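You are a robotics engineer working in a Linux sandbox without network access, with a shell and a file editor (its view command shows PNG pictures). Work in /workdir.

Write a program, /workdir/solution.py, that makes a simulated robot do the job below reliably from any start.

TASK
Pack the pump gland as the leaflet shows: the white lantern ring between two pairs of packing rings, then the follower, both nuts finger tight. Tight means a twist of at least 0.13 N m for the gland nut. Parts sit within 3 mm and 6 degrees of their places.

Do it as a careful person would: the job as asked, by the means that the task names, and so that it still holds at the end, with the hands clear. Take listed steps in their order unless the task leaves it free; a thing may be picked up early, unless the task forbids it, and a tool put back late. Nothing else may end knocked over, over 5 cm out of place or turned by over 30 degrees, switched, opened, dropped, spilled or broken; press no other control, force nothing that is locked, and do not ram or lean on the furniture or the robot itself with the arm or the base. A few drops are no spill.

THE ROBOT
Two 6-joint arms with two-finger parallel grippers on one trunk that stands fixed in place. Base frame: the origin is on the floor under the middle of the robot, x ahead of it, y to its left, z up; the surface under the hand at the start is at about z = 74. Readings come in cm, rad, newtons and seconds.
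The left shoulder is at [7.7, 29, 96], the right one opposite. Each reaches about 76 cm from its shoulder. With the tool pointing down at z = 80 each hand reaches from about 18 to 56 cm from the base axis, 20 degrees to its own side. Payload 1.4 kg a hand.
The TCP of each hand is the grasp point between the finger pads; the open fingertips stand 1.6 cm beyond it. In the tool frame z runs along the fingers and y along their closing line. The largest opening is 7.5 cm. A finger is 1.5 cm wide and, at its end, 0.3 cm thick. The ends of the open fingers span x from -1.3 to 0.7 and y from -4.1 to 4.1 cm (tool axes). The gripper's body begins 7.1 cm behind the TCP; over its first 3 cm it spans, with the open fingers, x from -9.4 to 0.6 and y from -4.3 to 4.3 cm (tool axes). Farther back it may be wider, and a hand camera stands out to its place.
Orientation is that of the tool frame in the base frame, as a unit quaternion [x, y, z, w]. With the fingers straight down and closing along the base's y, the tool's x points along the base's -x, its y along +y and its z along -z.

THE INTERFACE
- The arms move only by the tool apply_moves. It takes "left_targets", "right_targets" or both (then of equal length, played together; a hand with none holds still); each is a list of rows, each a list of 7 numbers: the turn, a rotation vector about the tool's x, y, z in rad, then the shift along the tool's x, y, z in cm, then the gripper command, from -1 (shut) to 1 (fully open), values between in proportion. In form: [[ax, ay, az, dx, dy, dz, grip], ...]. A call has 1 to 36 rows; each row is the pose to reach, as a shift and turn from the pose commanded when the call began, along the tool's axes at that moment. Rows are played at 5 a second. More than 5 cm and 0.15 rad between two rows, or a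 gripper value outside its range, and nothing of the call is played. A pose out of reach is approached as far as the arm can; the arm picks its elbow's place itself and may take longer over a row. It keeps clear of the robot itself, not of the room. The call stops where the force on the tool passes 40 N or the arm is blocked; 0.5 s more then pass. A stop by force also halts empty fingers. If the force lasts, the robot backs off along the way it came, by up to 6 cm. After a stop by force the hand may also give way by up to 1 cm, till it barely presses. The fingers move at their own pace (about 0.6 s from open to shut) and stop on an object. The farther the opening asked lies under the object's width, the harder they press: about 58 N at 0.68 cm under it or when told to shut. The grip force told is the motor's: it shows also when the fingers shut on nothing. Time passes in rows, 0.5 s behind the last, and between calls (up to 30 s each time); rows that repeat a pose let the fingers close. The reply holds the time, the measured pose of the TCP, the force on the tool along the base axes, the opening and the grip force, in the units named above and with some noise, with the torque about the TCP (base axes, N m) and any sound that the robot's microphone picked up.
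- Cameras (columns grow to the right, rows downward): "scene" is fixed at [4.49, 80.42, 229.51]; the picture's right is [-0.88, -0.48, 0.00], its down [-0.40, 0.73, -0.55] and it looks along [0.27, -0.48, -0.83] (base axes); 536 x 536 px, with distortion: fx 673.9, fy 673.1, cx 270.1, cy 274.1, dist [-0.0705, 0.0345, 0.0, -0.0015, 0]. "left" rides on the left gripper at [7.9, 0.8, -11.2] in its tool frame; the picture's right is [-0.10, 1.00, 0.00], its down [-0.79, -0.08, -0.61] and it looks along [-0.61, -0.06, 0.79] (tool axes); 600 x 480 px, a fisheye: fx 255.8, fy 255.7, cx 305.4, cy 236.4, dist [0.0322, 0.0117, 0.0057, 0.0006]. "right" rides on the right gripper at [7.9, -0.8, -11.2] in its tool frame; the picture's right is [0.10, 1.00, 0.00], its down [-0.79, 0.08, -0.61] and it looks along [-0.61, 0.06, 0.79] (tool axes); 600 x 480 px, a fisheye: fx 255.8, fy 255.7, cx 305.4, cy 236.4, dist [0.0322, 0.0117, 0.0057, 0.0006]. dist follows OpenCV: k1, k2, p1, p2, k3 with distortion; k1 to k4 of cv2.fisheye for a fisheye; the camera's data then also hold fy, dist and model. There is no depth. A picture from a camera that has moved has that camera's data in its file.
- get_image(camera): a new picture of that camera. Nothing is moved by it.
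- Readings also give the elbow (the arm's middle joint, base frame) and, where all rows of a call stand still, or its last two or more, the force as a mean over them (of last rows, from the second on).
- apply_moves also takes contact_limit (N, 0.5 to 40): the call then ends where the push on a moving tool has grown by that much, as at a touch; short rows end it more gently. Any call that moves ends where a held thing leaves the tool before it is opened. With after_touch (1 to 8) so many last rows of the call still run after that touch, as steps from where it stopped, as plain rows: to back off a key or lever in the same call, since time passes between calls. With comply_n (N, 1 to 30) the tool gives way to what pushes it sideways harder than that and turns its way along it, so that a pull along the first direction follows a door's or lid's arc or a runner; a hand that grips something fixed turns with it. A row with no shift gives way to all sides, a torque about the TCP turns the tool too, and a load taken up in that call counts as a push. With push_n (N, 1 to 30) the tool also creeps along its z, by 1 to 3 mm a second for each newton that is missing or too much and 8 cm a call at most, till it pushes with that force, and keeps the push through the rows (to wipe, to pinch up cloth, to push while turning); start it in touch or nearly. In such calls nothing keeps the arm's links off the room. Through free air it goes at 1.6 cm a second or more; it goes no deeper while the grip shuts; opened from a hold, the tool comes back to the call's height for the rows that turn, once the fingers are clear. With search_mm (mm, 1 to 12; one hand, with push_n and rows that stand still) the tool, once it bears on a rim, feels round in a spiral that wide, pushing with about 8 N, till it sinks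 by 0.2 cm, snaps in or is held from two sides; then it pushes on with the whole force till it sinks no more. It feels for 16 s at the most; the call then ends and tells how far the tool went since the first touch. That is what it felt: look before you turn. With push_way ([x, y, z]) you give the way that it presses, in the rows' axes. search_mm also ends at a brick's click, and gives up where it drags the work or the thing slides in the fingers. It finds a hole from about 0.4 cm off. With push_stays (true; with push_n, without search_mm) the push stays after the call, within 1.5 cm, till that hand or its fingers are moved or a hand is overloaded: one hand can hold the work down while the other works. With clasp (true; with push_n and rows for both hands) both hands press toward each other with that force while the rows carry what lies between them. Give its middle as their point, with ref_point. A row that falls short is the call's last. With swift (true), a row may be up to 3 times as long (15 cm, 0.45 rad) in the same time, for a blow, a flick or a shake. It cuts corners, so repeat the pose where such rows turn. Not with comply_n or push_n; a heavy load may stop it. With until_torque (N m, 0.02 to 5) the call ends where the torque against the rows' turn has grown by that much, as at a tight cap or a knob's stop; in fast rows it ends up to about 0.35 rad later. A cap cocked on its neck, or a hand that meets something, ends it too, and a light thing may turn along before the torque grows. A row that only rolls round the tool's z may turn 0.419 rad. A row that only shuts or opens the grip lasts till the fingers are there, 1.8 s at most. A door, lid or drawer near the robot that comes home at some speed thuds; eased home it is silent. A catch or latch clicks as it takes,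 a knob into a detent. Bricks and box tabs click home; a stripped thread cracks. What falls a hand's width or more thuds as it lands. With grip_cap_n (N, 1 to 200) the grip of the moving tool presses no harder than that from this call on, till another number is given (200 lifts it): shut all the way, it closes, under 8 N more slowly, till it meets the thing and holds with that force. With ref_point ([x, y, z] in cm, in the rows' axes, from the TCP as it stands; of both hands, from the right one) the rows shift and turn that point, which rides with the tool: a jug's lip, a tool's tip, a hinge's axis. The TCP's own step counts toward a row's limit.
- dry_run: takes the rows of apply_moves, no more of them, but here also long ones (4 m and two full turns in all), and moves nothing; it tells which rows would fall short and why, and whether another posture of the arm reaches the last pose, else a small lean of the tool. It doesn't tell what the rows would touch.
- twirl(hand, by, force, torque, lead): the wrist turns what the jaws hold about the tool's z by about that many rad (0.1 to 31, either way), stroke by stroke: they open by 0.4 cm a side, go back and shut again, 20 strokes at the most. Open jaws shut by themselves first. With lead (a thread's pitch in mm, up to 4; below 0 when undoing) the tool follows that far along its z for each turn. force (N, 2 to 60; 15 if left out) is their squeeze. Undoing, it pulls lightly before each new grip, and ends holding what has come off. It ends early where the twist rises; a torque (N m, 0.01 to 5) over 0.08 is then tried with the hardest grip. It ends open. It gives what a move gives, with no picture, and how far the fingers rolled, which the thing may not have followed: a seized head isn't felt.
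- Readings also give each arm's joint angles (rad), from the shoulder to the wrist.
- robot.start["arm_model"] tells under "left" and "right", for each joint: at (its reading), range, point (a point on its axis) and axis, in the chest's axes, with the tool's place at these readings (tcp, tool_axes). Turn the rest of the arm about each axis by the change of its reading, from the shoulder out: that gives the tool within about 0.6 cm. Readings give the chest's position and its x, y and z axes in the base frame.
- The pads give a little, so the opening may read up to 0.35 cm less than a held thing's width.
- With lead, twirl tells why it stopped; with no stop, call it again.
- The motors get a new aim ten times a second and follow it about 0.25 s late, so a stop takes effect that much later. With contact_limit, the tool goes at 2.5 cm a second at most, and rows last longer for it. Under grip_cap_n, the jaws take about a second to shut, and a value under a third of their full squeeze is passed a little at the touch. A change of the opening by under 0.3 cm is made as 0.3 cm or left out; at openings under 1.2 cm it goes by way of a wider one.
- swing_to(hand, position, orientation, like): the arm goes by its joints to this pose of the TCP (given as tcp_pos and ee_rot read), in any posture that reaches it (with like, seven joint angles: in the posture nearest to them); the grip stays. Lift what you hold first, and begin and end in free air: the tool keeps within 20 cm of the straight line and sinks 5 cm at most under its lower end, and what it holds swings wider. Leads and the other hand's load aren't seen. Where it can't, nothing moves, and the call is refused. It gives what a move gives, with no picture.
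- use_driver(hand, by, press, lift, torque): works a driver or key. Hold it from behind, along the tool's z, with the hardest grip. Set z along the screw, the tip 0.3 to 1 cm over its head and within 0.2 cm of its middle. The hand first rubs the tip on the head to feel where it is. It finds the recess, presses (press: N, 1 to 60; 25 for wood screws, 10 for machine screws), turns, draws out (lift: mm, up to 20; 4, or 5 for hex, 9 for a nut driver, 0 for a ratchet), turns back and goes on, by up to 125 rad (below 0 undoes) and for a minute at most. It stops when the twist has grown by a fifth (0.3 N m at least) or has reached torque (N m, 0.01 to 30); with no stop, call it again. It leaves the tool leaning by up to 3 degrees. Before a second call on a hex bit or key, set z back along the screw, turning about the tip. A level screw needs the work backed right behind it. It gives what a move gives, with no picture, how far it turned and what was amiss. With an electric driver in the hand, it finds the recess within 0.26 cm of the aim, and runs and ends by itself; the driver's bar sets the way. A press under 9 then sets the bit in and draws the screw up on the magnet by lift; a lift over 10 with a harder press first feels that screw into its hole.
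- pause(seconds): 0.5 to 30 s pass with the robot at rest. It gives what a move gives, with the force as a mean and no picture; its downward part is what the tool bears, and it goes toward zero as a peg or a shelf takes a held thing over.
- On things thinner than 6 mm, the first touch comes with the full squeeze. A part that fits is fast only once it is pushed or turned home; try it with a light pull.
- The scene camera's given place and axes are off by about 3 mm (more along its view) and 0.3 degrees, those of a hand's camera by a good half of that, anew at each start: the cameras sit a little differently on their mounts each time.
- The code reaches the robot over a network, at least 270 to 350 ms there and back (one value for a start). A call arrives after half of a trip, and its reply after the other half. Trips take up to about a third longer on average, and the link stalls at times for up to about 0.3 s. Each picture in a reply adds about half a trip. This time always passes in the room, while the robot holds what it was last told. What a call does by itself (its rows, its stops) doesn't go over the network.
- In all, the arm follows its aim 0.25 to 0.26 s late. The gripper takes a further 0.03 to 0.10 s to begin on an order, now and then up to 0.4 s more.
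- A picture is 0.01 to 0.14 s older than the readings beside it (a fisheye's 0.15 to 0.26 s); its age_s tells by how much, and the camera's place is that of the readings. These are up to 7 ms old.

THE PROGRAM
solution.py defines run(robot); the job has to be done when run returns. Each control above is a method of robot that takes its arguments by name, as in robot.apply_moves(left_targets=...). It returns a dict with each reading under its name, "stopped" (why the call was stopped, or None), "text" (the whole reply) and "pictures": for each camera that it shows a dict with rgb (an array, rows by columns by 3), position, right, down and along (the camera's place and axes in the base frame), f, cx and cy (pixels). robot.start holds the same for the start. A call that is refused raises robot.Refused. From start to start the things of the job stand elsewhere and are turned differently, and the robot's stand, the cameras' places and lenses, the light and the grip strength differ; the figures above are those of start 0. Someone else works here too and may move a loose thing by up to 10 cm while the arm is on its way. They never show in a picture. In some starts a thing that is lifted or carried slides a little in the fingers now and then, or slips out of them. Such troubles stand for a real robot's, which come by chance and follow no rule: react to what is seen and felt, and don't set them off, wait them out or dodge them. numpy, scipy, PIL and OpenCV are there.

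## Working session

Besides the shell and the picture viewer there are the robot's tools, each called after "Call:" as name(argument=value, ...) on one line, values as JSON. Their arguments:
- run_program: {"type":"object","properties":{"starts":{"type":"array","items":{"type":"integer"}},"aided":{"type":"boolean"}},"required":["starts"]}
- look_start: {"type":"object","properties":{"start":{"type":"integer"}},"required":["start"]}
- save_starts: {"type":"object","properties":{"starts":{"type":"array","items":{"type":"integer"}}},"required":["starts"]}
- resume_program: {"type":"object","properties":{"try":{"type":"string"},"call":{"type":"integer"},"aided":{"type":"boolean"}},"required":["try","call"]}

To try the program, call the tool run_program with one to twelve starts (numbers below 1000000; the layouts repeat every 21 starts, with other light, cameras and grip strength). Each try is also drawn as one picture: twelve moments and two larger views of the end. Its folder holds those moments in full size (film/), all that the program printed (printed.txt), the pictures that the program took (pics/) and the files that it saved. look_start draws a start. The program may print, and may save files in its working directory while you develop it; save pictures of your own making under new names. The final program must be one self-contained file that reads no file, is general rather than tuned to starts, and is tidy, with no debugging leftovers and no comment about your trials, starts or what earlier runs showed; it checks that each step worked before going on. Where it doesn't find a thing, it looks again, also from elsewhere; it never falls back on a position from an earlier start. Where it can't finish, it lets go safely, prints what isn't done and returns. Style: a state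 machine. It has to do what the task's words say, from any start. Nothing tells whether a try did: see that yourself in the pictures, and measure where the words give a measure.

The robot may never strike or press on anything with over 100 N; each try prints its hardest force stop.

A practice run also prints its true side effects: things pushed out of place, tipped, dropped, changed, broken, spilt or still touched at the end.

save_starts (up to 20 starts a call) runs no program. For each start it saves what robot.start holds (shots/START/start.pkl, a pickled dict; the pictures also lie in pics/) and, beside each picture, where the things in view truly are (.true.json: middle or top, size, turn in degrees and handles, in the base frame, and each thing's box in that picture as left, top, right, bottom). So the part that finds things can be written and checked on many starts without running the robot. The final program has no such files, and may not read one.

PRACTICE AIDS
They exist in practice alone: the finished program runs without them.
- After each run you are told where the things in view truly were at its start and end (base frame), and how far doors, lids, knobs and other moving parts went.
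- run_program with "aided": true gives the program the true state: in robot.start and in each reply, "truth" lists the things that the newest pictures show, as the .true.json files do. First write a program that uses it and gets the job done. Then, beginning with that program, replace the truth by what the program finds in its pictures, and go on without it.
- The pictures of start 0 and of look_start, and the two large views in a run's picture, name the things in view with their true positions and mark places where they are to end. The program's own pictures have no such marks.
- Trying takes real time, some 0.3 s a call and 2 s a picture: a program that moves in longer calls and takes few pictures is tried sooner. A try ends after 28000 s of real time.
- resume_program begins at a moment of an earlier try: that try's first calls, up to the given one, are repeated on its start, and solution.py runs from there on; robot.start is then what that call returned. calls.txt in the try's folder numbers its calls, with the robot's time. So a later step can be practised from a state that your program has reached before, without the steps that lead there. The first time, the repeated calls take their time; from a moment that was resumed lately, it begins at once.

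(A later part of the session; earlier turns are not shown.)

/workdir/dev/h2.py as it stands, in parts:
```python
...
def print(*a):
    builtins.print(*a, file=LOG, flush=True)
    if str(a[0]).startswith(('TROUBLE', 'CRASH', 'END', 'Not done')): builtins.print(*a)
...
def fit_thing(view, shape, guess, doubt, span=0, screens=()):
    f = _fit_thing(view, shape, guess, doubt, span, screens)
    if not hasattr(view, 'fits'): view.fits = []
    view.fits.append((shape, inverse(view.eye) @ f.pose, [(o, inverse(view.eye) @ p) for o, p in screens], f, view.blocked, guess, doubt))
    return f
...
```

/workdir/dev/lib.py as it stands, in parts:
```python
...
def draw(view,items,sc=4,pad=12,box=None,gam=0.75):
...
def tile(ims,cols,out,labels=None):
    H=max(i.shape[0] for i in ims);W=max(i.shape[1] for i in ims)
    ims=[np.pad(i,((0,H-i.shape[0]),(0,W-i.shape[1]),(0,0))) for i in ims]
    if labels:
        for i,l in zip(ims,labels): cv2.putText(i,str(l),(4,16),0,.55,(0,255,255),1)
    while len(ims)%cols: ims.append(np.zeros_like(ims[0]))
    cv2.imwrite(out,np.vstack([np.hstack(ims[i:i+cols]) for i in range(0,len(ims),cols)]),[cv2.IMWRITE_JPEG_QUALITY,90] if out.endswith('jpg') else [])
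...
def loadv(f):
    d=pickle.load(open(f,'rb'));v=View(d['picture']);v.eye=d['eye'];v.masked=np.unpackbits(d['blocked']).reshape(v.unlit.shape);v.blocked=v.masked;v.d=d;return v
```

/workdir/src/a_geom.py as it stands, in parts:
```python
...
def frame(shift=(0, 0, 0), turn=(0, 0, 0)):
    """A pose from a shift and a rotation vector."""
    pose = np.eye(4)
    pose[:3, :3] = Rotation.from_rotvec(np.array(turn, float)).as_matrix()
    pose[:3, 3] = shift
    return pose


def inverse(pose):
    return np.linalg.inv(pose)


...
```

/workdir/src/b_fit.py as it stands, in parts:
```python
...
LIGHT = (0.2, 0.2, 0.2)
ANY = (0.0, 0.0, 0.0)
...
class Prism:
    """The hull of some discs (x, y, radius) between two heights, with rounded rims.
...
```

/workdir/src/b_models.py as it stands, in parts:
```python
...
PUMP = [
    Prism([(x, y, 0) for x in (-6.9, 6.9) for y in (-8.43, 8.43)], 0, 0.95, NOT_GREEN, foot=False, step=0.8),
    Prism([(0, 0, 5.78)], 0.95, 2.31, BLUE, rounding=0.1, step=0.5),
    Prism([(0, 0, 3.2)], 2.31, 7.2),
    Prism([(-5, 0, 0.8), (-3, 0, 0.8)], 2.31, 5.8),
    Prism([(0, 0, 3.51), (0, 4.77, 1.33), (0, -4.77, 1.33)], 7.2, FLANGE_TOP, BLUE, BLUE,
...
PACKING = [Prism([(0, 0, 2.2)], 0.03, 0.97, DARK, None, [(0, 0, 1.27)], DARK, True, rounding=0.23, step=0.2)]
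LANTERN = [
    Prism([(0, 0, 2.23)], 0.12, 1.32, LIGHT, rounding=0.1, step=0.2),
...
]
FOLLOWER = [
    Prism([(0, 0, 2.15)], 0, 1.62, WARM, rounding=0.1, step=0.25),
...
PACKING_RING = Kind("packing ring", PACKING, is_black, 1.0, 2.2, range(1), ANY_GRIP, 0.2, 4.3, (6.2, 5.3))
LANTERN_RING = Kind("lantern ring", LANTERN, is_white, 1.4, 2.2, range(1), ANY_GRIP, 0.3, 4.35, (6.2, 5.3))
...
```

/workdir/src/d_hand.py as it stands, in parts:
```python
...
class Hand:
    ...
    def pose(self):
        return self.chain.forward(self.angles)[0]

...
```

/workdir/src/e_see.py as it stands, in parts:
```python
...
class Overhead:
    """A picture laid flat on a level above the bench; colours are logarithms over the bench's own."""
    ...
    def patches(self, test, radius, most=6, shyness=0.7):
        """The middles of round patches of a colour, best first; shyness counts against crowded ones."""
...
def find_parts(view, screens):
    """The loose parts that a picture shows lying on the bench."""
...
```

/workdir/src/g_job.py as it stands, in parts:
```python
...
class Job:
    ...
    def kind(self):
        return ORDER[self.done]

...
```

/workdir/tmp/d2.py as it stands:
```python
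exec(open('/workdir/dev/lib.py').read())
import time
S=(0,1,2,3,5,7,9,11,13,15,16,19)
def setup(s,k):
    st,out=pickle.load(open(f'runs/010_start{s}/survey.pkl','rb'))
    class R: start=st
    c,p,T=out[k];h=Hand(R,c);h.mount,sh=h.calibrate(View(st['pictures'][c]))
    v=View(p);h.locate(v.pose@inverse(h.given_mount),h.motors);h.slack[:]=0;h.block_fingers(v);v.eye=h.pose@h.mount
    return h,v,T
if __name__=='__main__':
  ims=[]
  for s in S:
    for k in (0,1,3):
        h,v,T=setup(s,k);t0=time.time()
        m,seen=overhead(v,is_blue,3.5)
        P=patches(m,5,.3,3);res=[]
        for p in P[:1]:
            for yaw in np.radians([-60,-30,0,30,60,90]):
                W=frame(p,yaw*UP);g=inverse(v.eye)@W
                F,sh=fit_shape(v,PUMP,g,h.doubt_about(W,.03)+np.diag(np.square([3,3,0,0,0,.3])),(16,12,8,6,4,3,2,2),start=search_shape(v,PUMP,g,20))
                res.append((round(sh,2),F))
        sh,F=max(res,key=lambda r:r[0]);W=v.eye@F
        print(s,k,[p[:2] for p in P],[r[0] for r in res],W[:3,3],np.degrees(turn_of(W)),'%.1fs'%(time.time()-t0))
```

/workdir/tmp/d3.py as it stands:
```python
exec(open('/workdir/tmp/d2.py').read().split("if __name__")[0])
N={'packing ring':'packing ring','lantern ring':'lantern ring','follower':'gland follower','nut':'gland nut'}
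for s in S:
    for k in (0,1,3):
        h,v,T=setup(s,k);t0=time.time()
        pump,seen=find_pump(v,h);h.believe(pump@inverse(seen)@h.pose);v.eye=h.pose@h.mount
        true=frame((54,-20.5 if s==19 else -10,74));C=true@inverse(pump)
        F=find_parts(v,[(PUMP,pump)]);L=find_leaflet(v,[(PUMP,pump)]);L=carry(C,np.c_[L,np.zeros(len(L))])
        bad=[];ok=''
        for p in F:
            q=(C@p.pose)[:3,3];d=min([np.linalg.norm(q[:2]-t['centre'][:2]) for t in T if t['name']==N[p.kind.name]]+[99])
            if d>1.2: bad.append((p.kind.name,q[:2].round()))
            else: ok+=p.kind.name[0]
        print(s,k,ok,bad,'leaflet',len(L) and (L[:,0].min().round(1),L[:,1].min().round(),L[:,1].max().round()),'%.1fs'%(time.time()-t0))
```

View /workdir/tmp/m.jpg

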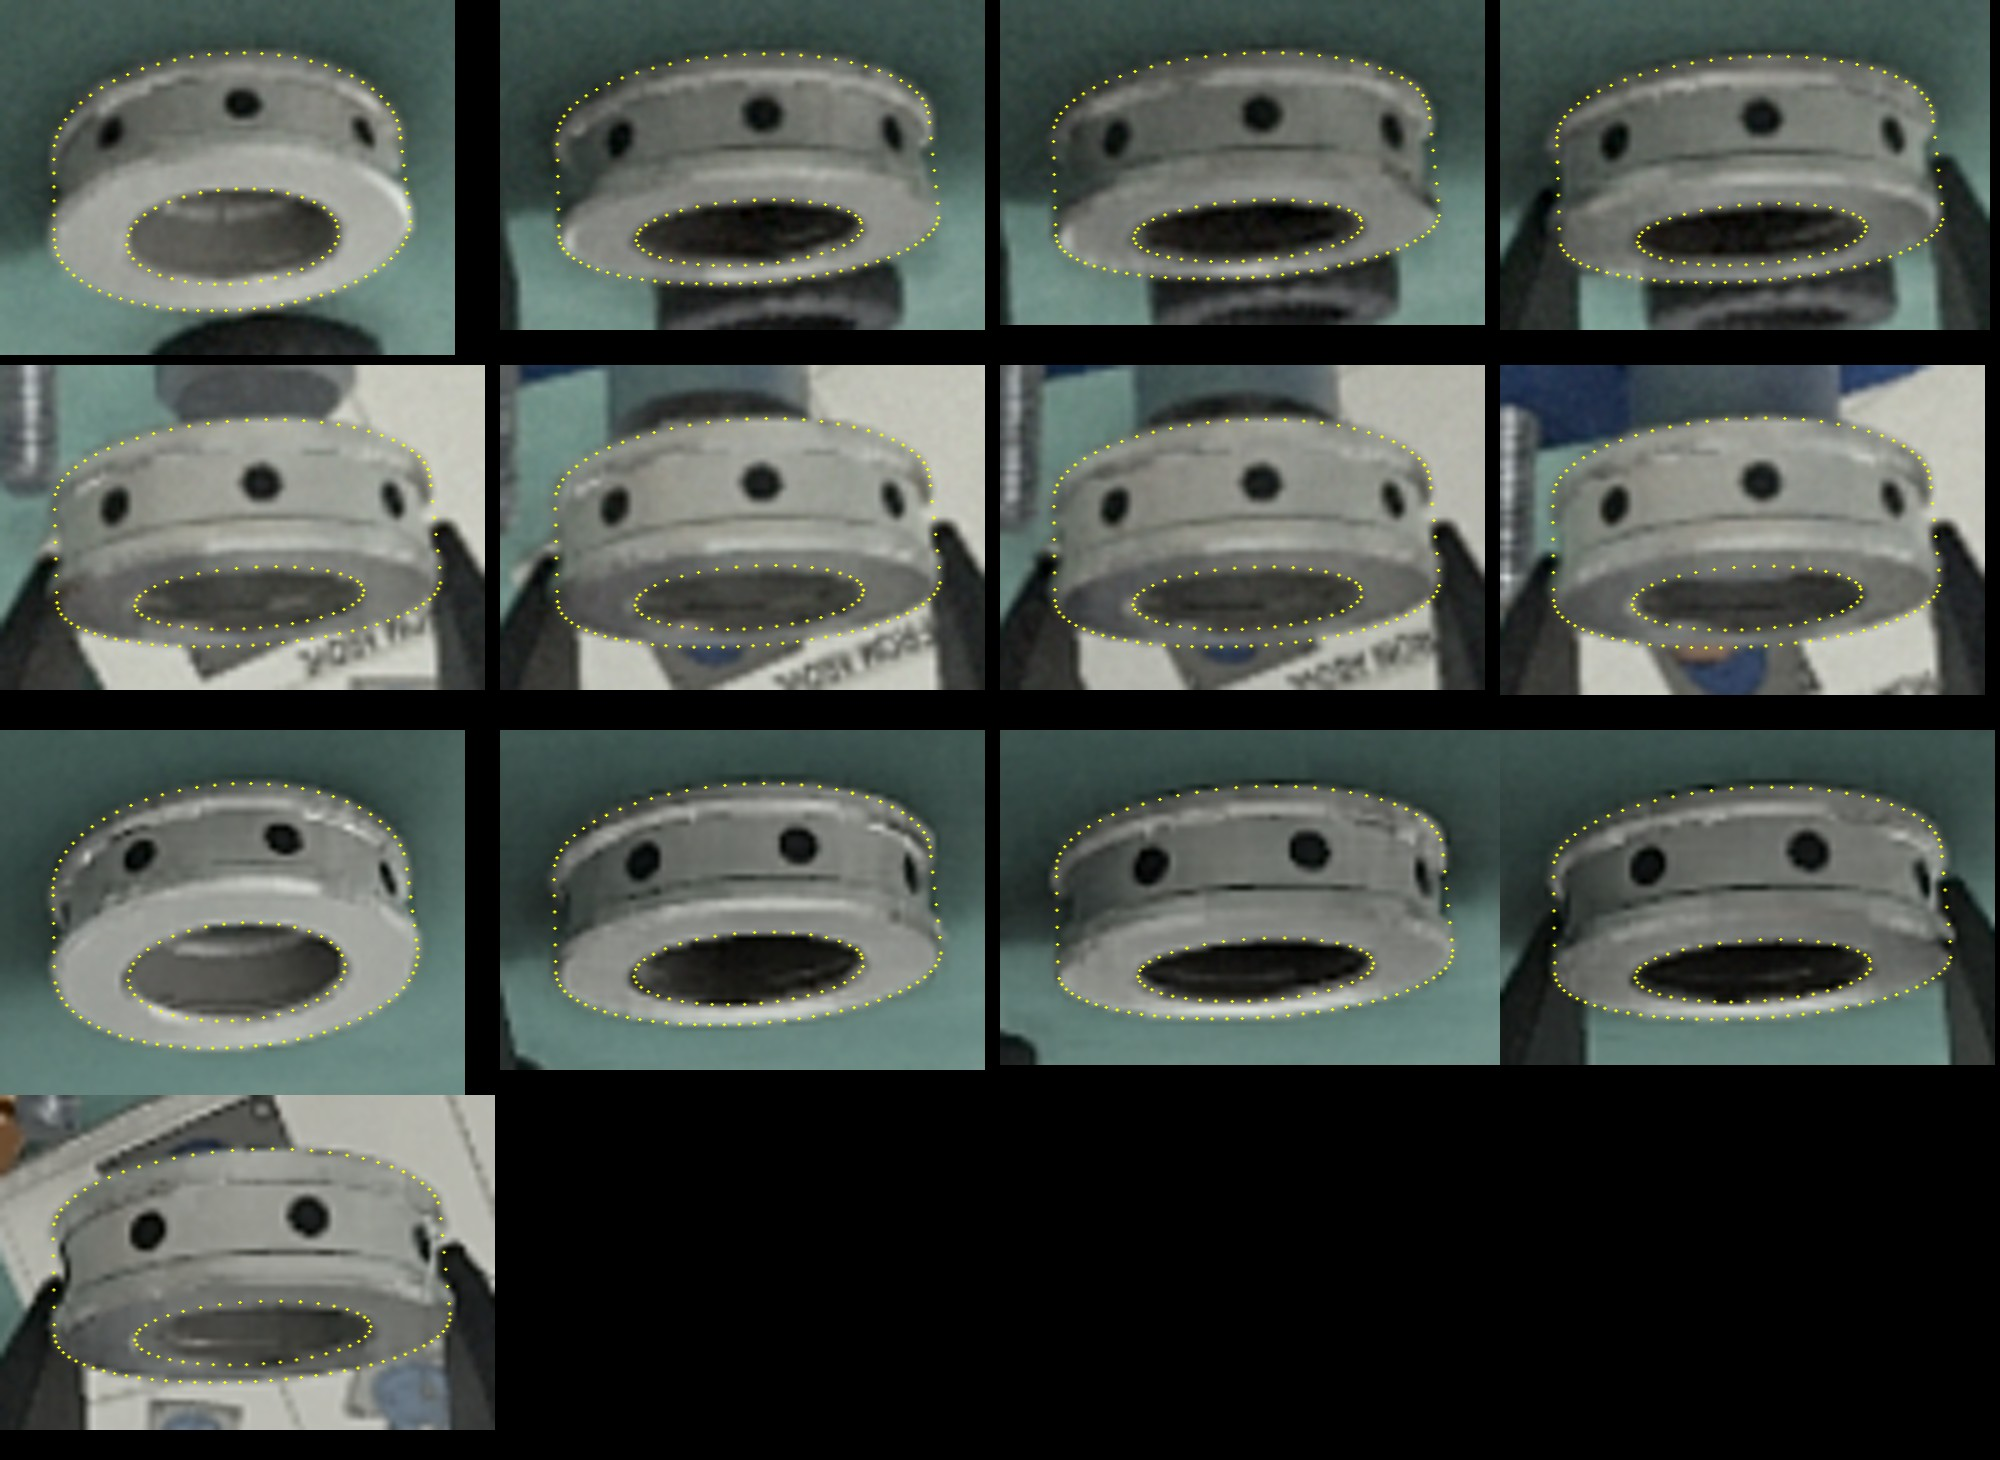

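```bash
cd /workdir && python - <<'E'
p='src/b_models.py';s=open(p).read()
a=s.index("LANTERN = [");b=s.index("FOLLOWER = [")
s=s[:a]+"LANTERN = [Prism([(0, 0, 2.2)], 0.04, 1.36, ANY, None, [(0, 0, 1.28)], LIGHT, rounding=0.05, step=0.2)]\n"+s[b:]
open(p,'w').write(s)
E
python tmp/d3.py | cut -c1-150
cat > tmp/l3.py <<'E'
exec(open('/workdir/dev/lib.py').read())
for f in sorted(glob.glob('runs/011_start3/v_*.pkl')):
    v=loadv(f)
    if v.d['state'] in ('approach','search'):
        F=find_parts(v,[(PUMP,v.d['extra']['pump'])])
        print(f[-9:],v.d['state'],v.d['extra']['done'],[(p.kind.name[0],p.pose[:2,3].round().tolist()) for p in F])
E
python tmp/l3.py
```

```text
0 0 flpppnn [] leaflet (np.float64(70.0), np.float64(-20.0), np.float64(5.0)) 1.5s
0 1 flppppn [] leaflet (np.float64(70.0), np.float64(-22.0), np.float64(24.0)) 1.5s
0 3 flppppn [] leaflet (np.float64(71.3), np.float64(-10.0), np.float64(15.0)) 1.5s
1 0 flppppnn [] leaflet (np.float64(67.8), np.float64(-30.0), np.float64(-5.0)) 1.5s
1 1 flpppp [] leaflet (np.float64(66.0), np.float64(-29.0), np.float64(3.0)) 1.5s
1 3 flppppnn [] leaflet (np.float64(66.1), np.float64(-15.0), np.float64(2.0)) 1.5s
2 0 flpppnn [] leaflet (np.float64(75.6), np.float64(-30.0), np.float64(-3.0)) 1.6s
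2 1 flpppp [] leaflet (np.float64(75.1), np.float64(-31.0), np.float64(14.0)) 1.6s
2 3 flppppnn [] leaflet (np.float64(75.2), np.float64(-14.0), np.float64(12.0)) 1.5s
3 0 flpppnn [] leaflet (np.float64(70.4), np.float64(-29.0), np.float64(-2.0)) 1.5s
3 1 flppppn [] leaflet (np.float64(70.5), np.float64(-47.0), np.float64(5.0)) 1.6s
3 3 flppppnn [('nut', array([ 77., -35.]))] leaflet (np.float64(70.3), np.float64(-51.0), np.float64(2.0)) 1.6s
5 0 flppppnn [] leaflet (np.float64(71.2), np.float64(-22.0), np.float64(27.0)) 1.5s
5 1 flpppp [] leaflet (np.float64(70.8), np.float64(-22.0), np.float64(26.0)) 1.5s
5 3 flpppp [] leaflet (np.float64(71.1), np.float64(-11.0), np.float64(16.0)) 1.5s
7 0 flppppn [] leaflet (np.float64(69.5), np.float64(-20.0), np.float64(33.0)) 1.6s
7 1 flpppp [] leaflet (np.float64(69.6), np.float64(-21.0), np.float64(27.0)) 1.5s
7 3 flppppnn [] leaflet (np.float64(69.6), np.float64(-12.0), np.float64(14.0)) 1.6s
9 0 flppppnn [] leaflet (np.float64(66.4), np.float64(-30.0), np.float64(-4.0)) 1.6s
9 1 flppppn [] leaflet (np.float64(65.0), np.float64(-43.0), np.float64(11.0)) 1.6s
9 3 flppppn [] leaflet (np.float64(65.0), np.float64(-47.0), np.float64(6.0)) 1.4s
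11 0 flpppnn [] leaflet (np.float64(70.0), np.float64(-29.0), np.float64(1.0)) 1.5s
11 1 lpppp [] leaflet (np.float64(69.0), np.float64(-28.0), np.float64(5.0)) 1.7s
11 3 flppppnn [] leaflet (np.float64(69.0), np.float64(-13.0), np.float64(2.0)) 1.4s
13 0 flpppnn [] leaflet (np.float64(75.3), np.float64(-26.0), np.float64(1.0)) 1.4s
13 1 lpppp [] leaflet (np.float64(74.7), np.float64(-27.0), np.float64(17.0)) 1.7s
13 3 flppppnn [] leaflet (np.float64(75.6), np.float64(-17.0), np.float64(12.0)) 1.8s
15 0 flpppnn [] leaflet (np.float64(73.4), np.float64(-28.0), np.float64(1.0)) 1.6s
15 1 flppppn [] leaflet (np.float64(73.3), np.float64(-42.0), np.float64(6.0)) 1.6s
15 3 lppppnn [] leaflet (np.float64(73.5), np.float64(-16.0), np.float64(4.0)) 1.4s
16 0 flppppnn [] leaflet (np.float64(75.1), np.float64(-29.0), np.float64(-2.0)) 1.7s
16 1 flppppn [] leaflet (np.float64(74.6), np.float64(-33.0), np.float64(13.0)) 1.6s
16 3 flppppnn [] leaflet (np.float64(74.5), np.float64(-15.0), np.float64(10.0)) 1.6s
19 0 flppppnn [('packing ring', array([83., 46.]))] leaflet (np.float64(70.4), np.float64(-31.0), np.float64(-6.0)) 1.9s
19 1 lppppn [] leaflet (np.float64(69.3), np.float64(-29.0), np.float64(7.0)) 1.6s
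19 3 flppppn [] leaflet (np.float64(69.4), np.float64(-47.0), np.float64(4.0)) 1.7s
v_009.pkl approach 0 [('l', [57.0, 10.0]), ('p', [46.0, 3.0]), ('p', [44.0, 19.0]), ('p', [56.0, 19.0]), ('p', [64.0, 1.0])]
v_033.pkl approach 1 [('l', [56.0, 10.0]), ('p', [43.0, 20.0]), ('p', [56.0, 20.0])]
v_061.pkl approach 2 []
v_063.pkl search 2 [('f', [63.0, -35.0]), ('l', [56.0, 10.0]), ('p', [56.0, 19.0]), ('n', [40.0, -36.0]), ('n', [48.0, -21.0])]
v_065.pkl approach 2 []
v_068.pkl search 2 [('f', [63.0, -36.0]), ('l', [57.0, 10.0]), ('p', [64.0, 1.0]), ('p', [56.0, 19.0]), ('n', [40.0, -36.0]), ('n', [48.0, -21.0])]
v_070.pkl approach 2 [('l', [57.0, 10.0]), ('p', [64.0, 1.0]), ('p', [56.0, 19.0]), ('n', [48.0, -21.0])]
```

```bash
cd /workdir && cat > tmp/l4.py <<'E'
exec(open('/workdir/dev/lib.py').read())
ims=[]
for n in (61,65,70):
    v=loadv('runs/011_start3/v_%03d.pkl'%n)
    im=draw(v,[(PUMP,inverse(v.eye)@v.d['extra']['pump'])],1,box=(0,0,600,480));ims.append(im)
    print([(f[0],round(f[2],2),f[3]) for f in v.d['fits']])
tile(ims,3,'tmp/m.jpg')
E
python tmp/l4.py; grep -n "^== approach done 2" -A6 runs/011_start3/printed.txt | cut -c1-200 | head -30
```

```text
[(['PUMP'], 0.0, 0), (['LANTERN'], 0.29, 153), (['LANTERN'], 0.28, 152), (['LANTERN'], 0.16, 153), (['LANTERN'], 0.46, 150), (['LANTERN'], 0.11, 152), (['PACKING'], 0.49, 102), (['PACKING'], 0.42, 106), (['PACKING'], 0.32, 90), (['PACKING'], 0.3, 107)]
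[(['PUMP'], 0.0, 0), (['LANTERN'], 0.31, 152), (['LANTERN'], 0.26, 153), (['LANTERN'], 0.39, 149), (['LANTERN'], 0.18, 153), (['LANTERN'], 0.1, 153), (['PACKING'], 0.45, 105), (['PACKING'], 0.52, 100), (['PACKING'], 0.43, 106)]
[(['PUMP'], 0.92, 314), (['LANTERN'], 0.27, 152), (['LANTERN'], 0.95, 146), (['LANTERN'], 0.15, 152), (['LANTERN'], 0.23, 153), (['LANTERN'], 0.29, 153), (['LANTERN'], 0.34, 152), (['PACKING'], 0.99, 102), (['PACKING'], 1.0, 69), (['NUT'], 0.98, 106), (['NUT'], 0.97, 105), (['NUT'], 0.97, 105), (['NUT'], 0.47, 129), (['NUT'], 0.5, 129), (['NUT'], 0.51, 128)]
95:== approach done 2 call 59 t 101
96-   #60 t106 r rows 15 F [-9.0, -7.1, -2.0] T [0.06, -0.08, -0.1] w 6.2 0.1  right joints allow a turn about the tool's z of: [2.094, -1.92]
97-   @61 pump 0.00/0 jump [0. 0. 0.] off [-14  36 -54  89  34 -50] corner [ 1.5  20.76 15.21]
98-== choose done 2 call 61 t 106
99-== search done 2 call 61 t 106
100-   #62 t112 r rows 19 F [6.7, 2.3, 1.3] T [0.09, -0.11, 0.07] w 7.5 0.0  right joints allow a turn about the tool's z of: [2.094, -2.094]
101-   @63 pump 0.85/288 jump [ 0.08  0.41 -0.39] off [ -5  47 -53  80  33 -44] corner [-11.64  -9.22  20.67]
--
103:== approach done 2 call 63 t 112
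104-   #64 t118 r rows 16 F [-9.6, -8.2, -2.3] T [0.06, -0.11, -0.09] w 6.2 0.0  right joints allow a turn about the tool's z of: [2.094, -1.92]
105-   @65 pump 0.00/0 jump [0. 0. 0.] off [ -5  47 -53  80  33 -44] corner [ 2.68 20.96 15.86]
106-== choose done 2 call 65 t 118
107-== search done 2 call 65 t 118
108-   #66 t124 r rows 24 F [4.9, -1.7, 2.8] T [0.05, -0.12, 0.04] w 6.2 0.1  right joints allow a turn about the tool's z of: [2.269, -2.094]
109-   #67 t128 l rows 16 F [-6.5, 4.8, -2.5] T [-0.05, 0.15, -0.06] w 7.5 0.1  left joints allow a turn about the tool's z of: [2.443, -1.745]
--
112:== approach done 2 call 68 t 128
113-   #69 t133 l rows 10 F [-1.2, -0.8, 1.6] T [0.0, 0.12, 0.06] w 6.2 0.1  left joints allow a turn about the tool's z of: [2.094, -1.92]
114-   @70 pump 0.92/314 jump [-0.19 -0.34 -0.09] off [ 17 -13  19 -36  11   3] corner [ 2.07 20.33 15.18]
115-== descend done 2 call 70 t 133 left lantern ring cost 3.0 at [56.76  9.71 73.89] head -15 lean 42 open 6.2 seat -40
116-   #71 t137 l rows 9 F [7.2, -3.3, 1.1] T [0.0, 0.12, 0.03] w 6.2 0.1  left joints allow a turn about the tool's z of: [2.094, -1.92]
117-   #72 t139 l rows 8 F [0.7, 0.5, 2.7] T [0.04, 0.09, -0.02] w 6.2 0.1  left joints allow a turn about the tool's z of: [2.094, -1.92]
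118-   @73 pump 0.72/305 jump [ 0.13 -0.22 -0.05] off [ 22  -6  10 -37  20   4] corner [ 2.52 20.25  3.4 ]
```

View /workdir/tmp/m.jpg

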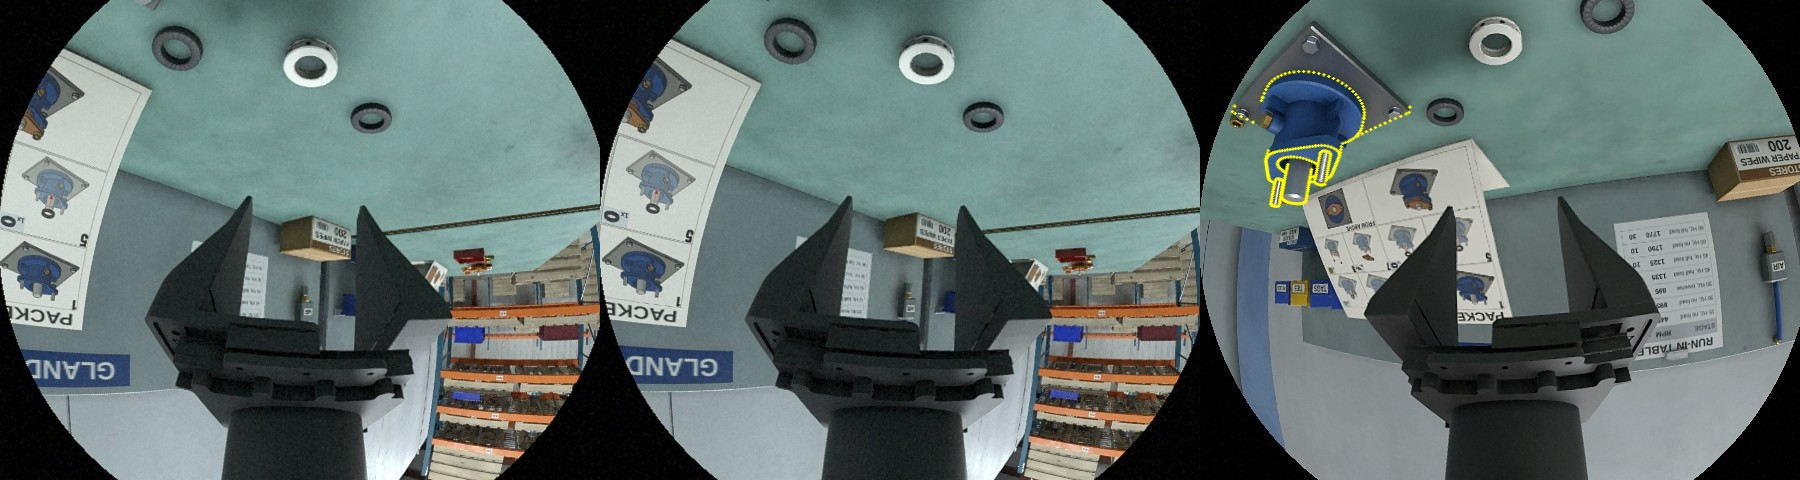

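```bash
cd /workdir && cat > tmp/l5.py <<'E'
exec(open('/workdir/dev/lib.py').read())
for n in (61,65):
    v=loadv('runs/011_start3/v_%03d.pkl'%n)
    print(v.d['extra']['angles'],[(t['name'],t['centre']) for t in v.d['truth'] if 'ring' in t['name']])
    for kind in (LANTERN_RING,PACKING_RING):
        for m in Overhead(v,.8*kind.height).patches(kind.colour,kind.radius)[:3]:
            f=fit_thing(v,kind.shape,frame(m),[1.5,1.5,1.5,.05,.05,.3],10)
            print(kind.name,m,round(f.share,2),f.pose[:3,3],np.degrees(f.pose[:2,2]))
E
python tmp/l5.py; grep "@" runs/011_start3/printed.txt | grep -v "^   #" | awk '{print $1,$3,$0}' | sed 's/.*@/@/' | cut -c1-130 | head -40
```

```text
[ 0.66  1.13  0.5   0.78  1.49 -0.08] [('packing ring', [54.0, -10.0, 76.9]), ('packing ring', [54.0, -10.0, 77.9]), ('lantern ring', [56.3, 10.5, 74.7]), ('packing ring', [63.5, 1.7, 74.5]), ('packing ring', [55.8, 20.0, 74.5])]
lantern ring [75.  0. 74.] 0.26 [75.32  0.13 74.67] [ 0.52 -0.81]
lantern ring [74.6 -6.2 74. ] 0.24 [76.25 -6.18 73.48] [ 3.52 -1.78]
lantern ring [79.8  0.4 74. ] 0.26 [78.64  0.33 73.27] [ 0.2  -1.22]
packing ring [58.2 23.  74. ] 0.96 [57.01 20.53 76.22] [-2.16 -2.23]
packing ring [65.8  2.2 74. ] 1.0 [64.24  2.05 75.85] [-2.42 -1.68]
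packing ring [79.8 -7.8 74. ] 0.31 [80.72 -7.93 73.6 ] [-0.31  1.25]
[ 0.65  1.15  0.46  0.76  1.49 -0.1 ] [('packing ring', [54.0, -10.0, 76.9]), ('packing ring', [54.0, -10.0, 77.9]), ('lantern ring', [56.3, 10.5, 74.7]), ('packing ring', [63.5, 1.7, 74.5]), ('packing ring', [55.8, 20.0, 74.5])]
lantern ring [76.4  1.4 74. ] 0.26 [76.88  1.51 74.59] [ 0.22 -1.03]
lantern ring [75.8 -5.2 74. ] 0.21 [77.32 -5.19 73.62] [ 3.08 -1.61]
lantern ring [59.  13.8 74. ] 0.56 [58.76 13.29 75.24] [2.84 4.46]
packing ring [66.8  3.4 74. ] 0.98 [64.77  3.13 76.38] [-3.77 -2.57]
packing ring [58.8 25.  74. ] 0.61 [57.86 22.71 75.8 ] [0.91 2.1 ]
packing ring [59.2 13.4 74. ] 0.48 [58.67 13.21 74.69] [1.8  1.16]
@9 pump 0.88/224 jump [ 0.67 -0.61 -0.09] off [-15  40 -49  77  42 -57] corner [-7.58 13.21 15.54]
@12 pump 0.70/182 jump [ 0.34 -0.09  0.18] off [-21  40 -55  79  42 -60] corner [-7.8  13.41  3.59]
@14 pump 0.55/151 jump [0. 0. 0.] off [-21  40 -55  79  42 -60] corner [-7.88 13.67  0.54]
@16 pump 0.56/144 jump [-0.    0.02  0.1 ] off [-20  38 -55  80  43 -59] corner [-7.99 13.6   0.05]
@18 pump 0.56/146 jump [-0.04 -0.    0.  ] off [-19  37 -55  82  43 -58] corner [-8.04 13.59  0.03]
@20 pump 0.82/314 jump [-0.16  0.23 -0.1 ] off [-17  39 -55  84  35 -52] corner [-0.38 -0.4  12.92]
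@22 pump 0.74/308 jump [-0.11  0.27  0.03] off [-12  40 -58  88  34 -50] corner [-0.45 -0.01 12.1 ]
@24 pump 0.76/311 jump [-0.02  0.02 -0.21] off [-11  45 -59  88  34 -51] corner [-0.07  0.05 12.24]
@26 pump 0.79/311 jump [ 0.02  0.   -0.03] off [-12  46 -59  87  33 -50] corner [-0.14 -0.03 12.21]
@28 pump 0.74/294 jump [ 0.02 -0.01  0.29] off [-13  40 -61  91  32 -51] corner [-0.17 -0.07 11.05]
@31 pump 0.77/306 jump [-0.   -0.01  0.03] off [-12  40 -61  92  32 -51] corner [-0.17 -0.06  8.87]
@33 pump 0.00/0 jump [-0. -0.  0.] off [-12  40 -61  92  32 -51] corner [-10.81  29.37  15.58]
@36 pump 0.00/0 jump [0. 0. 0.] off [-12  40 -61  92  32 -51] corner [-11.74  29.69   3.53]
@38 pump 0.00/0 jump [-0.  0.  0.] off [-12  40 -61  92  32 -51] corner [-11.85  30.01   1.06]
@40 pump 0.00/0 jump [0. 0. 0.] off [-12  40 -61  92  32 -51] corner [-11.96  29.81   0.08]
@42 pump 0.00/0 jump [0. 0. 0.] off [-12  40 -61  92  32 -51] corner [-11.95  29.84   0.07]
@44 pump 0.78/312 jump [-0.01 -0.25 -0.17] off [-17  41 -57  91  34 -50] corner [-0.08 -0.66 12.96]
@46 pump 0.77/311 jump [-0.08  0.16  0.03] off [-13  39 -57  91  35 -50] corner [-0.37  0.08 11.89]
@48 pump 0.78/312 jump [-0.02  0.03 -0.17] off [-13  43 -55  88  33 -49] corner [-0.35  0.01 11.91]
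@50 pump 0.78/311 jump [ 0.   -0.   -0.03] off [-12  43 -55  87  33 -50] corner [-0.32 -0.02 11.93]
@52 pump 0.75/310 jump [ 0.   -0.   -0.02] off [-12  44 -54  86  34 -51] corner [-0.31 -0.04 11.96]
@54 pump 0.75/310 jump [ 0.02 -0.   -0.  ] off [-13  44 -55  87  33 -50] corner [-0.29 -0.06 11.97]
@56 pump 0.73/308 jump [ 0.   -0.02  0.28] off [-13  37 -54  89  33 -50] corner [-0.22 -0.07 10.97]
@59 pump 0.76/316 jump [ 0.02 -0.03  0.05] off [-14  36 -54  89  34 -50] corner [-0.24 -0.13  8.74]
@61 pump 0.00/0 jump [0. 0. 0.] off [-14  36 -54  89  34 -50] corner [ 1.5  20.76 15.21]
@63 pump 0.85/288 jump [ 0.08  0.41 -0.39] off [ -5  47 -53  80  33 -44] corner [-11.64  -9.22  20.67]
@65 pump 0.00/0 jump [0. 0. 0.] off [ -5  47 -53  80  33 -44] corner [ 2.68 20.96 15.86]
@68 pump 0.85/295 jump [ 0.01 -0.06 -0.08] off [ 11 -14  20 -40  13  -7] corner [-12.44  20.13  20.98]
@70 pump 0.92/314 jump [-0.19 -0.34 -0.09] off [ 17 -13  19 -36  11   3] corner [ 2.07 20.33 15.18]
@73 pump 0.72/305 jump [ 0.13 -0.22 -0.05] off [ 22  -6  10 -37  20   4] corner [ 2.52 20.25  3.4 ]
@75 pump 0.43/297 jump [0. 0. 0.] off [ 22  -6  10 -37  20   4] corner [ 2.65 20.28  0.75]
@77 pump 0.45/292 jump [0. 0. 0.] off [ 22  -6  10 -37  20   4] corner [ 2.79 20.07  0.13]
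@79 pump 0.42/292 jump [0. 0. 0.] off [ 22  -6  10 -37  20   4] corner [ 2.83 19.93  0.11]
@81 pump 0.87/311 jump [-0.36  0.23 -0.24] off [ 23 -13  24 -29  20   5] corner [-0.51 -0.21 14.46]
```

```bash
cd /workdir && cat dev/x3.py dev/x4.py dev/xb.py | cut -c1-220; ls runs
```

```text
def run(robot):
    x=X.load(robot,'/workdir/runs/008_start6/over.pkl')
    try: body(x)
    finally: x.R.save()
def body(x):
    h=x.Rh;H=x.H;stud=x.stud
    def look(tag):
        v=x.look(h,tag,held=(NUT,H));print('   est',(h.pose@H)[:3,3]-stud);x.truth('nut')
    for off in ((0,.45),(0,-.35),(.3,0),(0,.22)):
        print('=== offset',off)
        for i in range(3):
            W=h.pose@H;e=stud+(*off,.35)-W[:3,3]
            if np.linalg.norm(e[:2])<.05 and abs(e[2])<.2: break
            h.nudge(W[:3,3],e,pace=.1);look('over')
        W=h.pose@H
        h.nudge(W[:3,3],(0,0,stud[2]-.55-W[2,3]),pace=.1,free=False);x.feel(h);look('on')
        W=h.pose@H
        h.nudge(W[:3,3],(0,0,.9),pace=.1,free=False);x.feel(h);look('up')
        if (h.pose@H)[2,3]<stud[2]+.1: break

def run(robot):
    R=Spy(robot);out=[]
    L,Rh=Hand(R,'left'),Hand(R,'right')
    def shot(h,c=None):
        rep=R.get_image(camera=c or h.name);out.append((c or h.name,rep['pictures'][c or h.name],rep['truth']))
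    L.move(hand_pose((27,40,101),D(20),D(5)))
    Rh.move(hand_pose((42,-24,97),D(10),D(20)));shot(Rh)
    Rh.move(hand_pose((46,-8,97),D(25),D(25)));shot(Rh)
    Rh.move(hand_pose((27,-40,101),D(-20),D(5)));shot(Rh,'scene')
    L.move(hand_pose((42,12,97),D(-15),D(20)));shot(L)
    pickle.dump((robot.start,out),open('survey.pkl','wb'));R.save()

import pickle,time
np.set_printoptions(precision=2,suppress=True,linewidth=200)
D=np.radians
class B:
    def __init__(s,robot):
        s.r=robot;s.st=robot.start;s.g={'left':1,'right':1};s.log=[]
        ch=frame(s.st['chest position'])
        s.ch={h:Chain(s.st['arm_model'][h],ch) for h in s.g}
        s.cmd={h:s.pose(h) for h in s.g}
    def pose(s,h): return frame(s.st[h+'_tcp_pos'],Rotation.from_quat(s.st[h+'_ee_rot']).as_rotvec())
    def q(s,h): return np.array(s.st[h+'_joint angles'])[JOINTS]
    def play(s,h,poses,tag='',**kw):
        rows=[]
        for P in poses:
            d=inverse(s.cmd[h])@P;rows.append([float(v) for v in (*turn_of(d),*d[:3,3],s.g[h])])
        rep=s.r.apply_moves(**{h+'_targets':rows},**kw);s.st=rep;s.cmd[h]=poses[-1]
        s.log.append(dict(tag=tag,h=h,cmd=poses[-1],qc=s.ch[h].solve(poses[-1],s.q(h))[0],rep=rep))
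        if rep['stopped']: print('STOP',rep['text'])
        return rep
    def move(s,h,P,g=None,step=2.5,rstep=0.1,hold=1,**kw):
        if g is not None: s.g[h]=g
        d=inverse(s.cmd[h])@P;w=turn_of(d)
        n=int(min(36-hold,max(1,np.ceil(max(np.linalg.norm(d[:3,3])/step,np.linalg.norm(w)/rstep)))))
        return s.play(h,[s.cmd[h]@frame(d[:3,3]*k/n,w*k/n) for k in list(range(1,n+1))+[n]*hold],**kw)
    def look(s,c,tag='look'):
        rep=s.r.get_image(camera=c);s.log.append(dict(tag=tag,h=c,rep={**s.st,**rep}));return rep['pictures'][c]
    def save(s): pickle.dump(s.log,open('log.pkl','wb'))
002_start1
003_start6
004_start6
005_start6
006_start6
007_start6
008_start6
009_start6
010_start0
010_start1
010_start11
010_start13
010_start15
010_start16
010_start19
010_start2
010_start3
010_start5
010_start7
010_start9
011_start1
011_start19
011_start3
011_start6
```

```bash
cd /workdir && cat dev/x1.py dev/x2.py | cut -c1-230; head -c 2500 runs/011_start1/printed.txt | tail -c 1500
```

```text
TABLE=74.0
CORNER=np.array([FINGER_X,0,1.6])
def grasp(point,heading,lean,back=0.2):
    P=hand_pose((0,0,0),heading,lean)
    return shifted(P,np.array(point)-back*np.array([np.cos(heading),np.sin(heading),0])-carry(P,CORNER))
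def run(robot):
    R=Spy(robot)
    try: body(R)
    finally: R.save()
def body(R):
    print(os.getcwd(),os.listdir('/workdir'))
    L,Rh=Hand(R,'left'),Hand(R,'right')
    things=R.start['truth'];things=things['things'] if isinstance(things,dict) else things
    print(things)
    pump=frame((54.0,-9.81,74))
    def look(h,tag,jd=0.006,span=0):
        v=h.picture();h.block_fingers(v)
        g=inverse(h.pose@h.mount)@pump
        P,sh=fit_shape(v,PUMP,g,h.doubt_about(pump,jd),(12,8,6,4,3,2,2) if span else (6,4,3,2,2),start=search_shape(v,PUMP,g,span) if span else None)
        n=len(visible_edges(v,PUMP,P)[0]);before=h.pose
        if sh>.5 and n>40: h.believe(pump@inverse(P)@inverse(h.mount))
        v.eye=h.pose@h.mount;v.items=[(PUMP,inverse(v.eye)@pump)];v.tag=f'{R.n:03d}_{tag}'
        print(v.tag,'t',R.t,'pump %.2f n%d'%(sh,n),'jump',h.pose[:3,3]-before[:3,3],'off',(1000*h.offset).round(0),'slack',(1000*h.slack).round(0),'open',h.opening)
        return v
    def show(v): cv2.imwrite('o_'+v.tag+'.jpg',draw(v,v.items,box=(150,20,450,260)))
    def fit(v,shape,pose,doubt,span=0):
        g=inverse(v.eye)@pose
        P,sh=fit_shape(v,shape,g,doubt,start=search_shape(v,shape,g,span) if span else None,screens=[(PUMP[5:],inverse(v.eye)@pump)] if pose[2,3]>80 else ())
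        v.items.append((shape,P));show(v)
        W=v.eye@P;print('   fit %.2f'%sh,W[:3,3],'tilt',np.degrees(W[:2,2]));return W
    for h in (L,Rh):
        h.mount,sh=h.calibrate(View(R.start['pictures'][h.name]));print('mount',sh,(inverse(h.given_mount)@h.mount)[:3,3])
    Rh.move(hand_pose((28,-42,100),D(-20),D(10)))
    L.move(hand_pose((45,0,96),D(-35),D(30)))
    show(look(L,'first',0.025,14))
    rings=[t for t in things if t['name']=='packing ring'];lan=[t for t in things if t['name']=='lantern ring']
    order=rings[:2]+lan+rings[2:]
    lean=D(40)
    for k,t in enumerate(order):
        shape=LANTERN if 'lant' in t['name'] else PACKING
        W=frame((*t['centre'][:2],74));head=np.arctan2(W[1,3]-30,W[0,3]-6)
        L.grip=0.8
        G=grasp(W[:3,3],head,lean)
        L.move(shifted(G,(-3*np.cos(head),-3*np.sin(head),14)),shifted(G,(0,0,4)))
        v=look(L,'hover');W=fit(v,shape,W,[1,1,.3,.01,.01,.01],12)
        G=grasp(W[:3,3],head,lean)
        L.move(shifted(G,(0,0,1.5)),shifted(G,(0,0,-0.7)),pace=.3,free=False)
        print('   down: corner',carry(L.pose,CORNER),'force',L.reply['left_force'],'trail',(1000*(L.command-L.motors)).round(0))
        v=look(L,'down');W=fit(v,shape,W,[.5,.5,.3,.01,.01,.01],6)
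        print('   corner',carry(L.pose,CORNER),'inhand',(inverse(L.pose)@W)[:3,3])
        L.open_to(0,grip_cap_n=[10,30,20,60,20][k]);print('   shut',L.opening,L.reply['left_grasp_force'])
        v=look(L,'shut');W=fit(v,shape,W,[.2,.2,.1,.01,.01,.01],6)
        H=inverse(L.pose)@W;print('   inhand',H[:3,3])
        hp=D(-30)
        def at(z):
            P=hand_pose((0,0,0),hp,lean);return shifted(P,pump[:3,3]+(0,0,z)-(P@H)[:3,3])
        L.move(shifted(G,(-1*np.cos(head),-1*np.sin(head),4)),shifted(G,(-3*np.cos(head),-3*np.sin(head),14)),at(14),at(SHAFT_TOP+1.5))
        for i in range(4):
            v=look(L,'over');W=fit(v,shape,L.pose@H,[.1,.05,.1,.02,.02,.02]);print('   inhand',(inverse(L.pose)@W)[:3,3])
            e=pump[:3,3]+(0,0,SHAFT_TOP+0.6)-W[:3,3];print('   err',e)
            if np.linalg.norm(e[:2])<.08 and abs(e[2])<.3: break
            L.nudge(W[:3,3],e);print('   moved to err',pump[:3,3]+(0,0,SHAFT_TOP+0.6)-(L.pose@H)[:3,3],(1000*L.lag).round(0).tolist())
        W=L.pose@H
        L.nudge(W[:3,3],(0,0,-1.6),pace=.15,free=False)
        v=look(L,'on');W=fit(v,shape,L.pose@H,[.1,.05,.1,.02,.02,.02]);print('   rel',W[:3,3]-pump[:3,3],L.reply['left_force'])
        if k%2:
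            L.move(at(FLANGE_TOP+0.4),pace=.2,free=False)
            v=look(L,'low');W=fit(v,shape,L.pose@H,[.1,.05,.1,.02,.02,.02]);print('   rel',W[:3,3]-pump[:3,3],L.reply['left_force'])
        L.open_to(6);print(L.reply['text'])
        v=look(L,'open');show(v);print([(t['name'],t['centre'],t['tilt']) for t in (R.last_truth['things'] if isinstance(R.last_truth,dict) else R.last_truth) if 'ring' in t['name']])
        L.move(shifted(at(15),(-2,1,0)))
    L.move(hand_pose((28,42,100),D(20),D(10)))
    Rh.move(hand_pose((50,-12,92),D(23),D(12)))
    show(look(Rh,'end',0.025,14))

def run(robot):
    x=X(Spy(robot))
    try: body(x)
    finally: x.R.save()
def body(x):
    h=x.Rh;pump=x.pump
    x.L.move(hand_pose((28,42,100),D(20),D(10)))
    h.move(hand_pose((47,-16,95),D(20),D(20)))
    x.look(h,'first',0.025,14)
    t=[t for t in x.things if 'nut' in t['name']][0]
    lean=D(35)
    W=frame((*t['centre'][:2],74),D(t['yaw'])*UP);rad=np.arctan2(W[1,3]+30,W[0,3]-6)
    h.grip=0.1
    head=lambda W: rad+wrap(yaw_of(W)-rad,np.pi/3)
    G=grasp(W[:3,3],head(W),lean)
    h.move(shifted(G,(0,0,14)),shifted(G,(0,0,4)))
    v=x.look(h,'hover');W=x.fit(v,NUT,W,[1,1,.2,.01,.01,.3],12)
    for z in (1.2,.15,.15,.15):
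        G=grasp(W[:3,3]+(0,0,z),head(W),lean)
        if z>1: h.move(G,pace=.2)
        else:
            e=G[:3,3]-h.pose[:3,3]
            if np.abs(e).max()<.15: break
            h.nudge(h.pose[:3,3],e,pace=.1,free=False)
        x.feel(h)
        v=x.look(h,'down');W=x.fit(v,NUT,W,[.3,.3,.2,.01,.01,.2],6)
    h.open_to(0,grip_cap_n=25);x.feel(h)
    v=x.look(h,'shut');W=x.fit(v,NUT,W,[.2,.2,.1,.01,.01,.1],6);x.truth('nut')
    H=inverse(h.pose)@W;print('   inhand',H[:3,3],np.degrees(turn_of(H)))
    stud=carry(pump,(0,STUD_Y,STUD_TOP));rad=np.arctan2(stud[1]+30,stud[0]-6)
    def at(z,hd):
        P=hand_pose((0,0,0),hd,lean);return shifted(P,stud+(0,0,z)-(P@H)[:3,3])
    h.move(shifted(G,(0,0,4)),shifted(G,(0,0,15)),at(4,rad+D(55)),at(1,rad+D(55)))
    for i in range(6):
        v=x.look(h,'over',held=(NUT,H));W=x.fit(v,NUT,h.pose@H,[.1,.03,.1,.02,.02,.02]);print('   inhand',(inverse(h.pose)@W)[:3,3]);x.truth('nut')
        tr=max((t['centre'] for t in x.R.last_truth if 'nut' in t['name']),key=lambda c:c[2]);ray=unit(W[:3,3]-v.eye[:3,3])
        d=(np.array(tr)-(0,0,.5)-W[:3,3])@ray;print('   depth error',d)
        if i==0: W=shifted(W,d*ray);H=inverse(h.pose)@W
        W=h.pose@H
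        e=stud+(0,0,0.35)-W[:3,3];print('   err',e)
        if np.linalg.norm(e[:2])<.07 and abs(e[2])<.2: break
        h.nudge(W[:3,3],e,pace=.1);print('   moved to err',stud+(0,0,.35)-(h.pose@H)[:3,3],(1000*h.lag).round(0).tolist())
    x.H=H;x.stud=stud;x.rad=rad;x.lean=lean
    x.dump('over')
    h.nudge(W[:3,3],e+(0,0,-0.8),pace=.1,free=False);x.feel(h)
    v=x.look(h,'on',held=(NUT,H));W=x.fit(v,NUT,h.pose@H,[.1,.03,.1,.02,.02,.02]);print('   rel',W[:3,3]-stud);x.truth('nut')
    x.dump('on')
    h.move(*[at(-.45,rad+D(a)) for a in range(45,-66,-10)],pace=1,free=False);x.feel(h)
    v=x.look(h,'turned',held=(NUT,H));W=x.fit(v,NUT,h.pose@H,[.1,.03,.1,.02,.02,.02]);print('   rel',W[:3,3]-stud);x.truth('nut')
    x.dump('turned')
    h.open_to(3.5);x.feel(h)
    v=x.look(h,'open');x.truth('nut')
    for k in range(2):
        h.move(*[at(-.1,rad+D(a)) for a in range(-55,56,10)]);x.feel(h)
        v=x.look(h,'back');W=x.fit(v,NUT,h.pose@H,[.3,.3,.3,.02,.02,.2],6);print('   rel',W[:3,3]-stud);x.truth('nut')
        h.open_to(0);x.feel(h)
        h.move(*[at(-.3,rad+D(a)) for a in range(45,-66,-10)],pace=1,free=False);x.feel(h)
        h.open_to(3.5);x.feel(h)
        v=x.look(h,'open');x.truth('nut')
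    x.dump('end')
en 6.2 seat -40
   #9 t26 l rows 9 F [2.7, -2.2, 0.8] T [0.06, 0.09, 0.06] w 6.2 0.1  left joints allow a turn about the tool's z of: [1.92, -2.094]
   #10 t28 l rows 8 F [1.2, 0.8, 3.2] T [0.07, 0.11, -0.07] w 6.2 0.2  left joints allow a turn about the tool's z of: [2.094, -2.094]
   @11 pump 0.84/82 jump [0.09 0.01 0.04] off [ 4  5  6 13 48 13] corner [-11.38  20.42   2.86]
      part 0.89/96 [-11.18  20.36  -0.16] tilt [-0.4  0.3] yaw -0.8 inhand [2.6  0.05 3.99] TRUE [43.0, 10.2, 74.5] -92.0 0
   #12 t31 l rows 6 F [-0.1, -1.4, 3.5] T [0.06, 0.11, 0.07] w 6.2 0.1  left joints allow a turn about the tool's z of: [2.094, -2.094]
   @13 pump 0.71/52 jump [0.04 0.06 0.02] off [ 2  4  7 13 47 14] corner [-11.51  20.58   0.21]
      part 0.90/84 [-11.17  20.34  -0.16] tilt [-0.5  0.4] yaw -0.8 inhand [ 0.68 -0.04  2.14] TRUE [43.0, 10.2, 74.5] -92.0 0
   #14 t33 l rows 4 F [-0.4, 1.6, 2.4] T [0.03, 0.1, -0.02] w 6.2 0.0  left joints allow a turn about the tool's z of: [2.094, -2.094]
   @15 pump 0.70/56 jump [-0.03  0.01 -0.04] off [ 2  5  7 13 47 15] corner [-11.3   20.34   0.03]
      part 0.88/82 [-11.19  20.39  -0.18] tilt [-0.5  0.4] yaw -0.8 inhand [0.84 0.11 1.8 ] TRUE [43.0, 10.2, 74.5] -92.0 0
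== grasp done 0 call 15 t 33
   #16 t36 l rows 2 F [-1.0, 0.4, 3.0] T [0.02, 0.11, 0.0] w 4.31 31.0  left joints allow a turn about the tool's z of: [2.094, -2.094]
   @17 pump 0.60/43 jump [-0.   -0.06  0.  ] off [ 4  5  6 12 47 14] corner [-11.3   20.27   0.02]
      part 0.86
```

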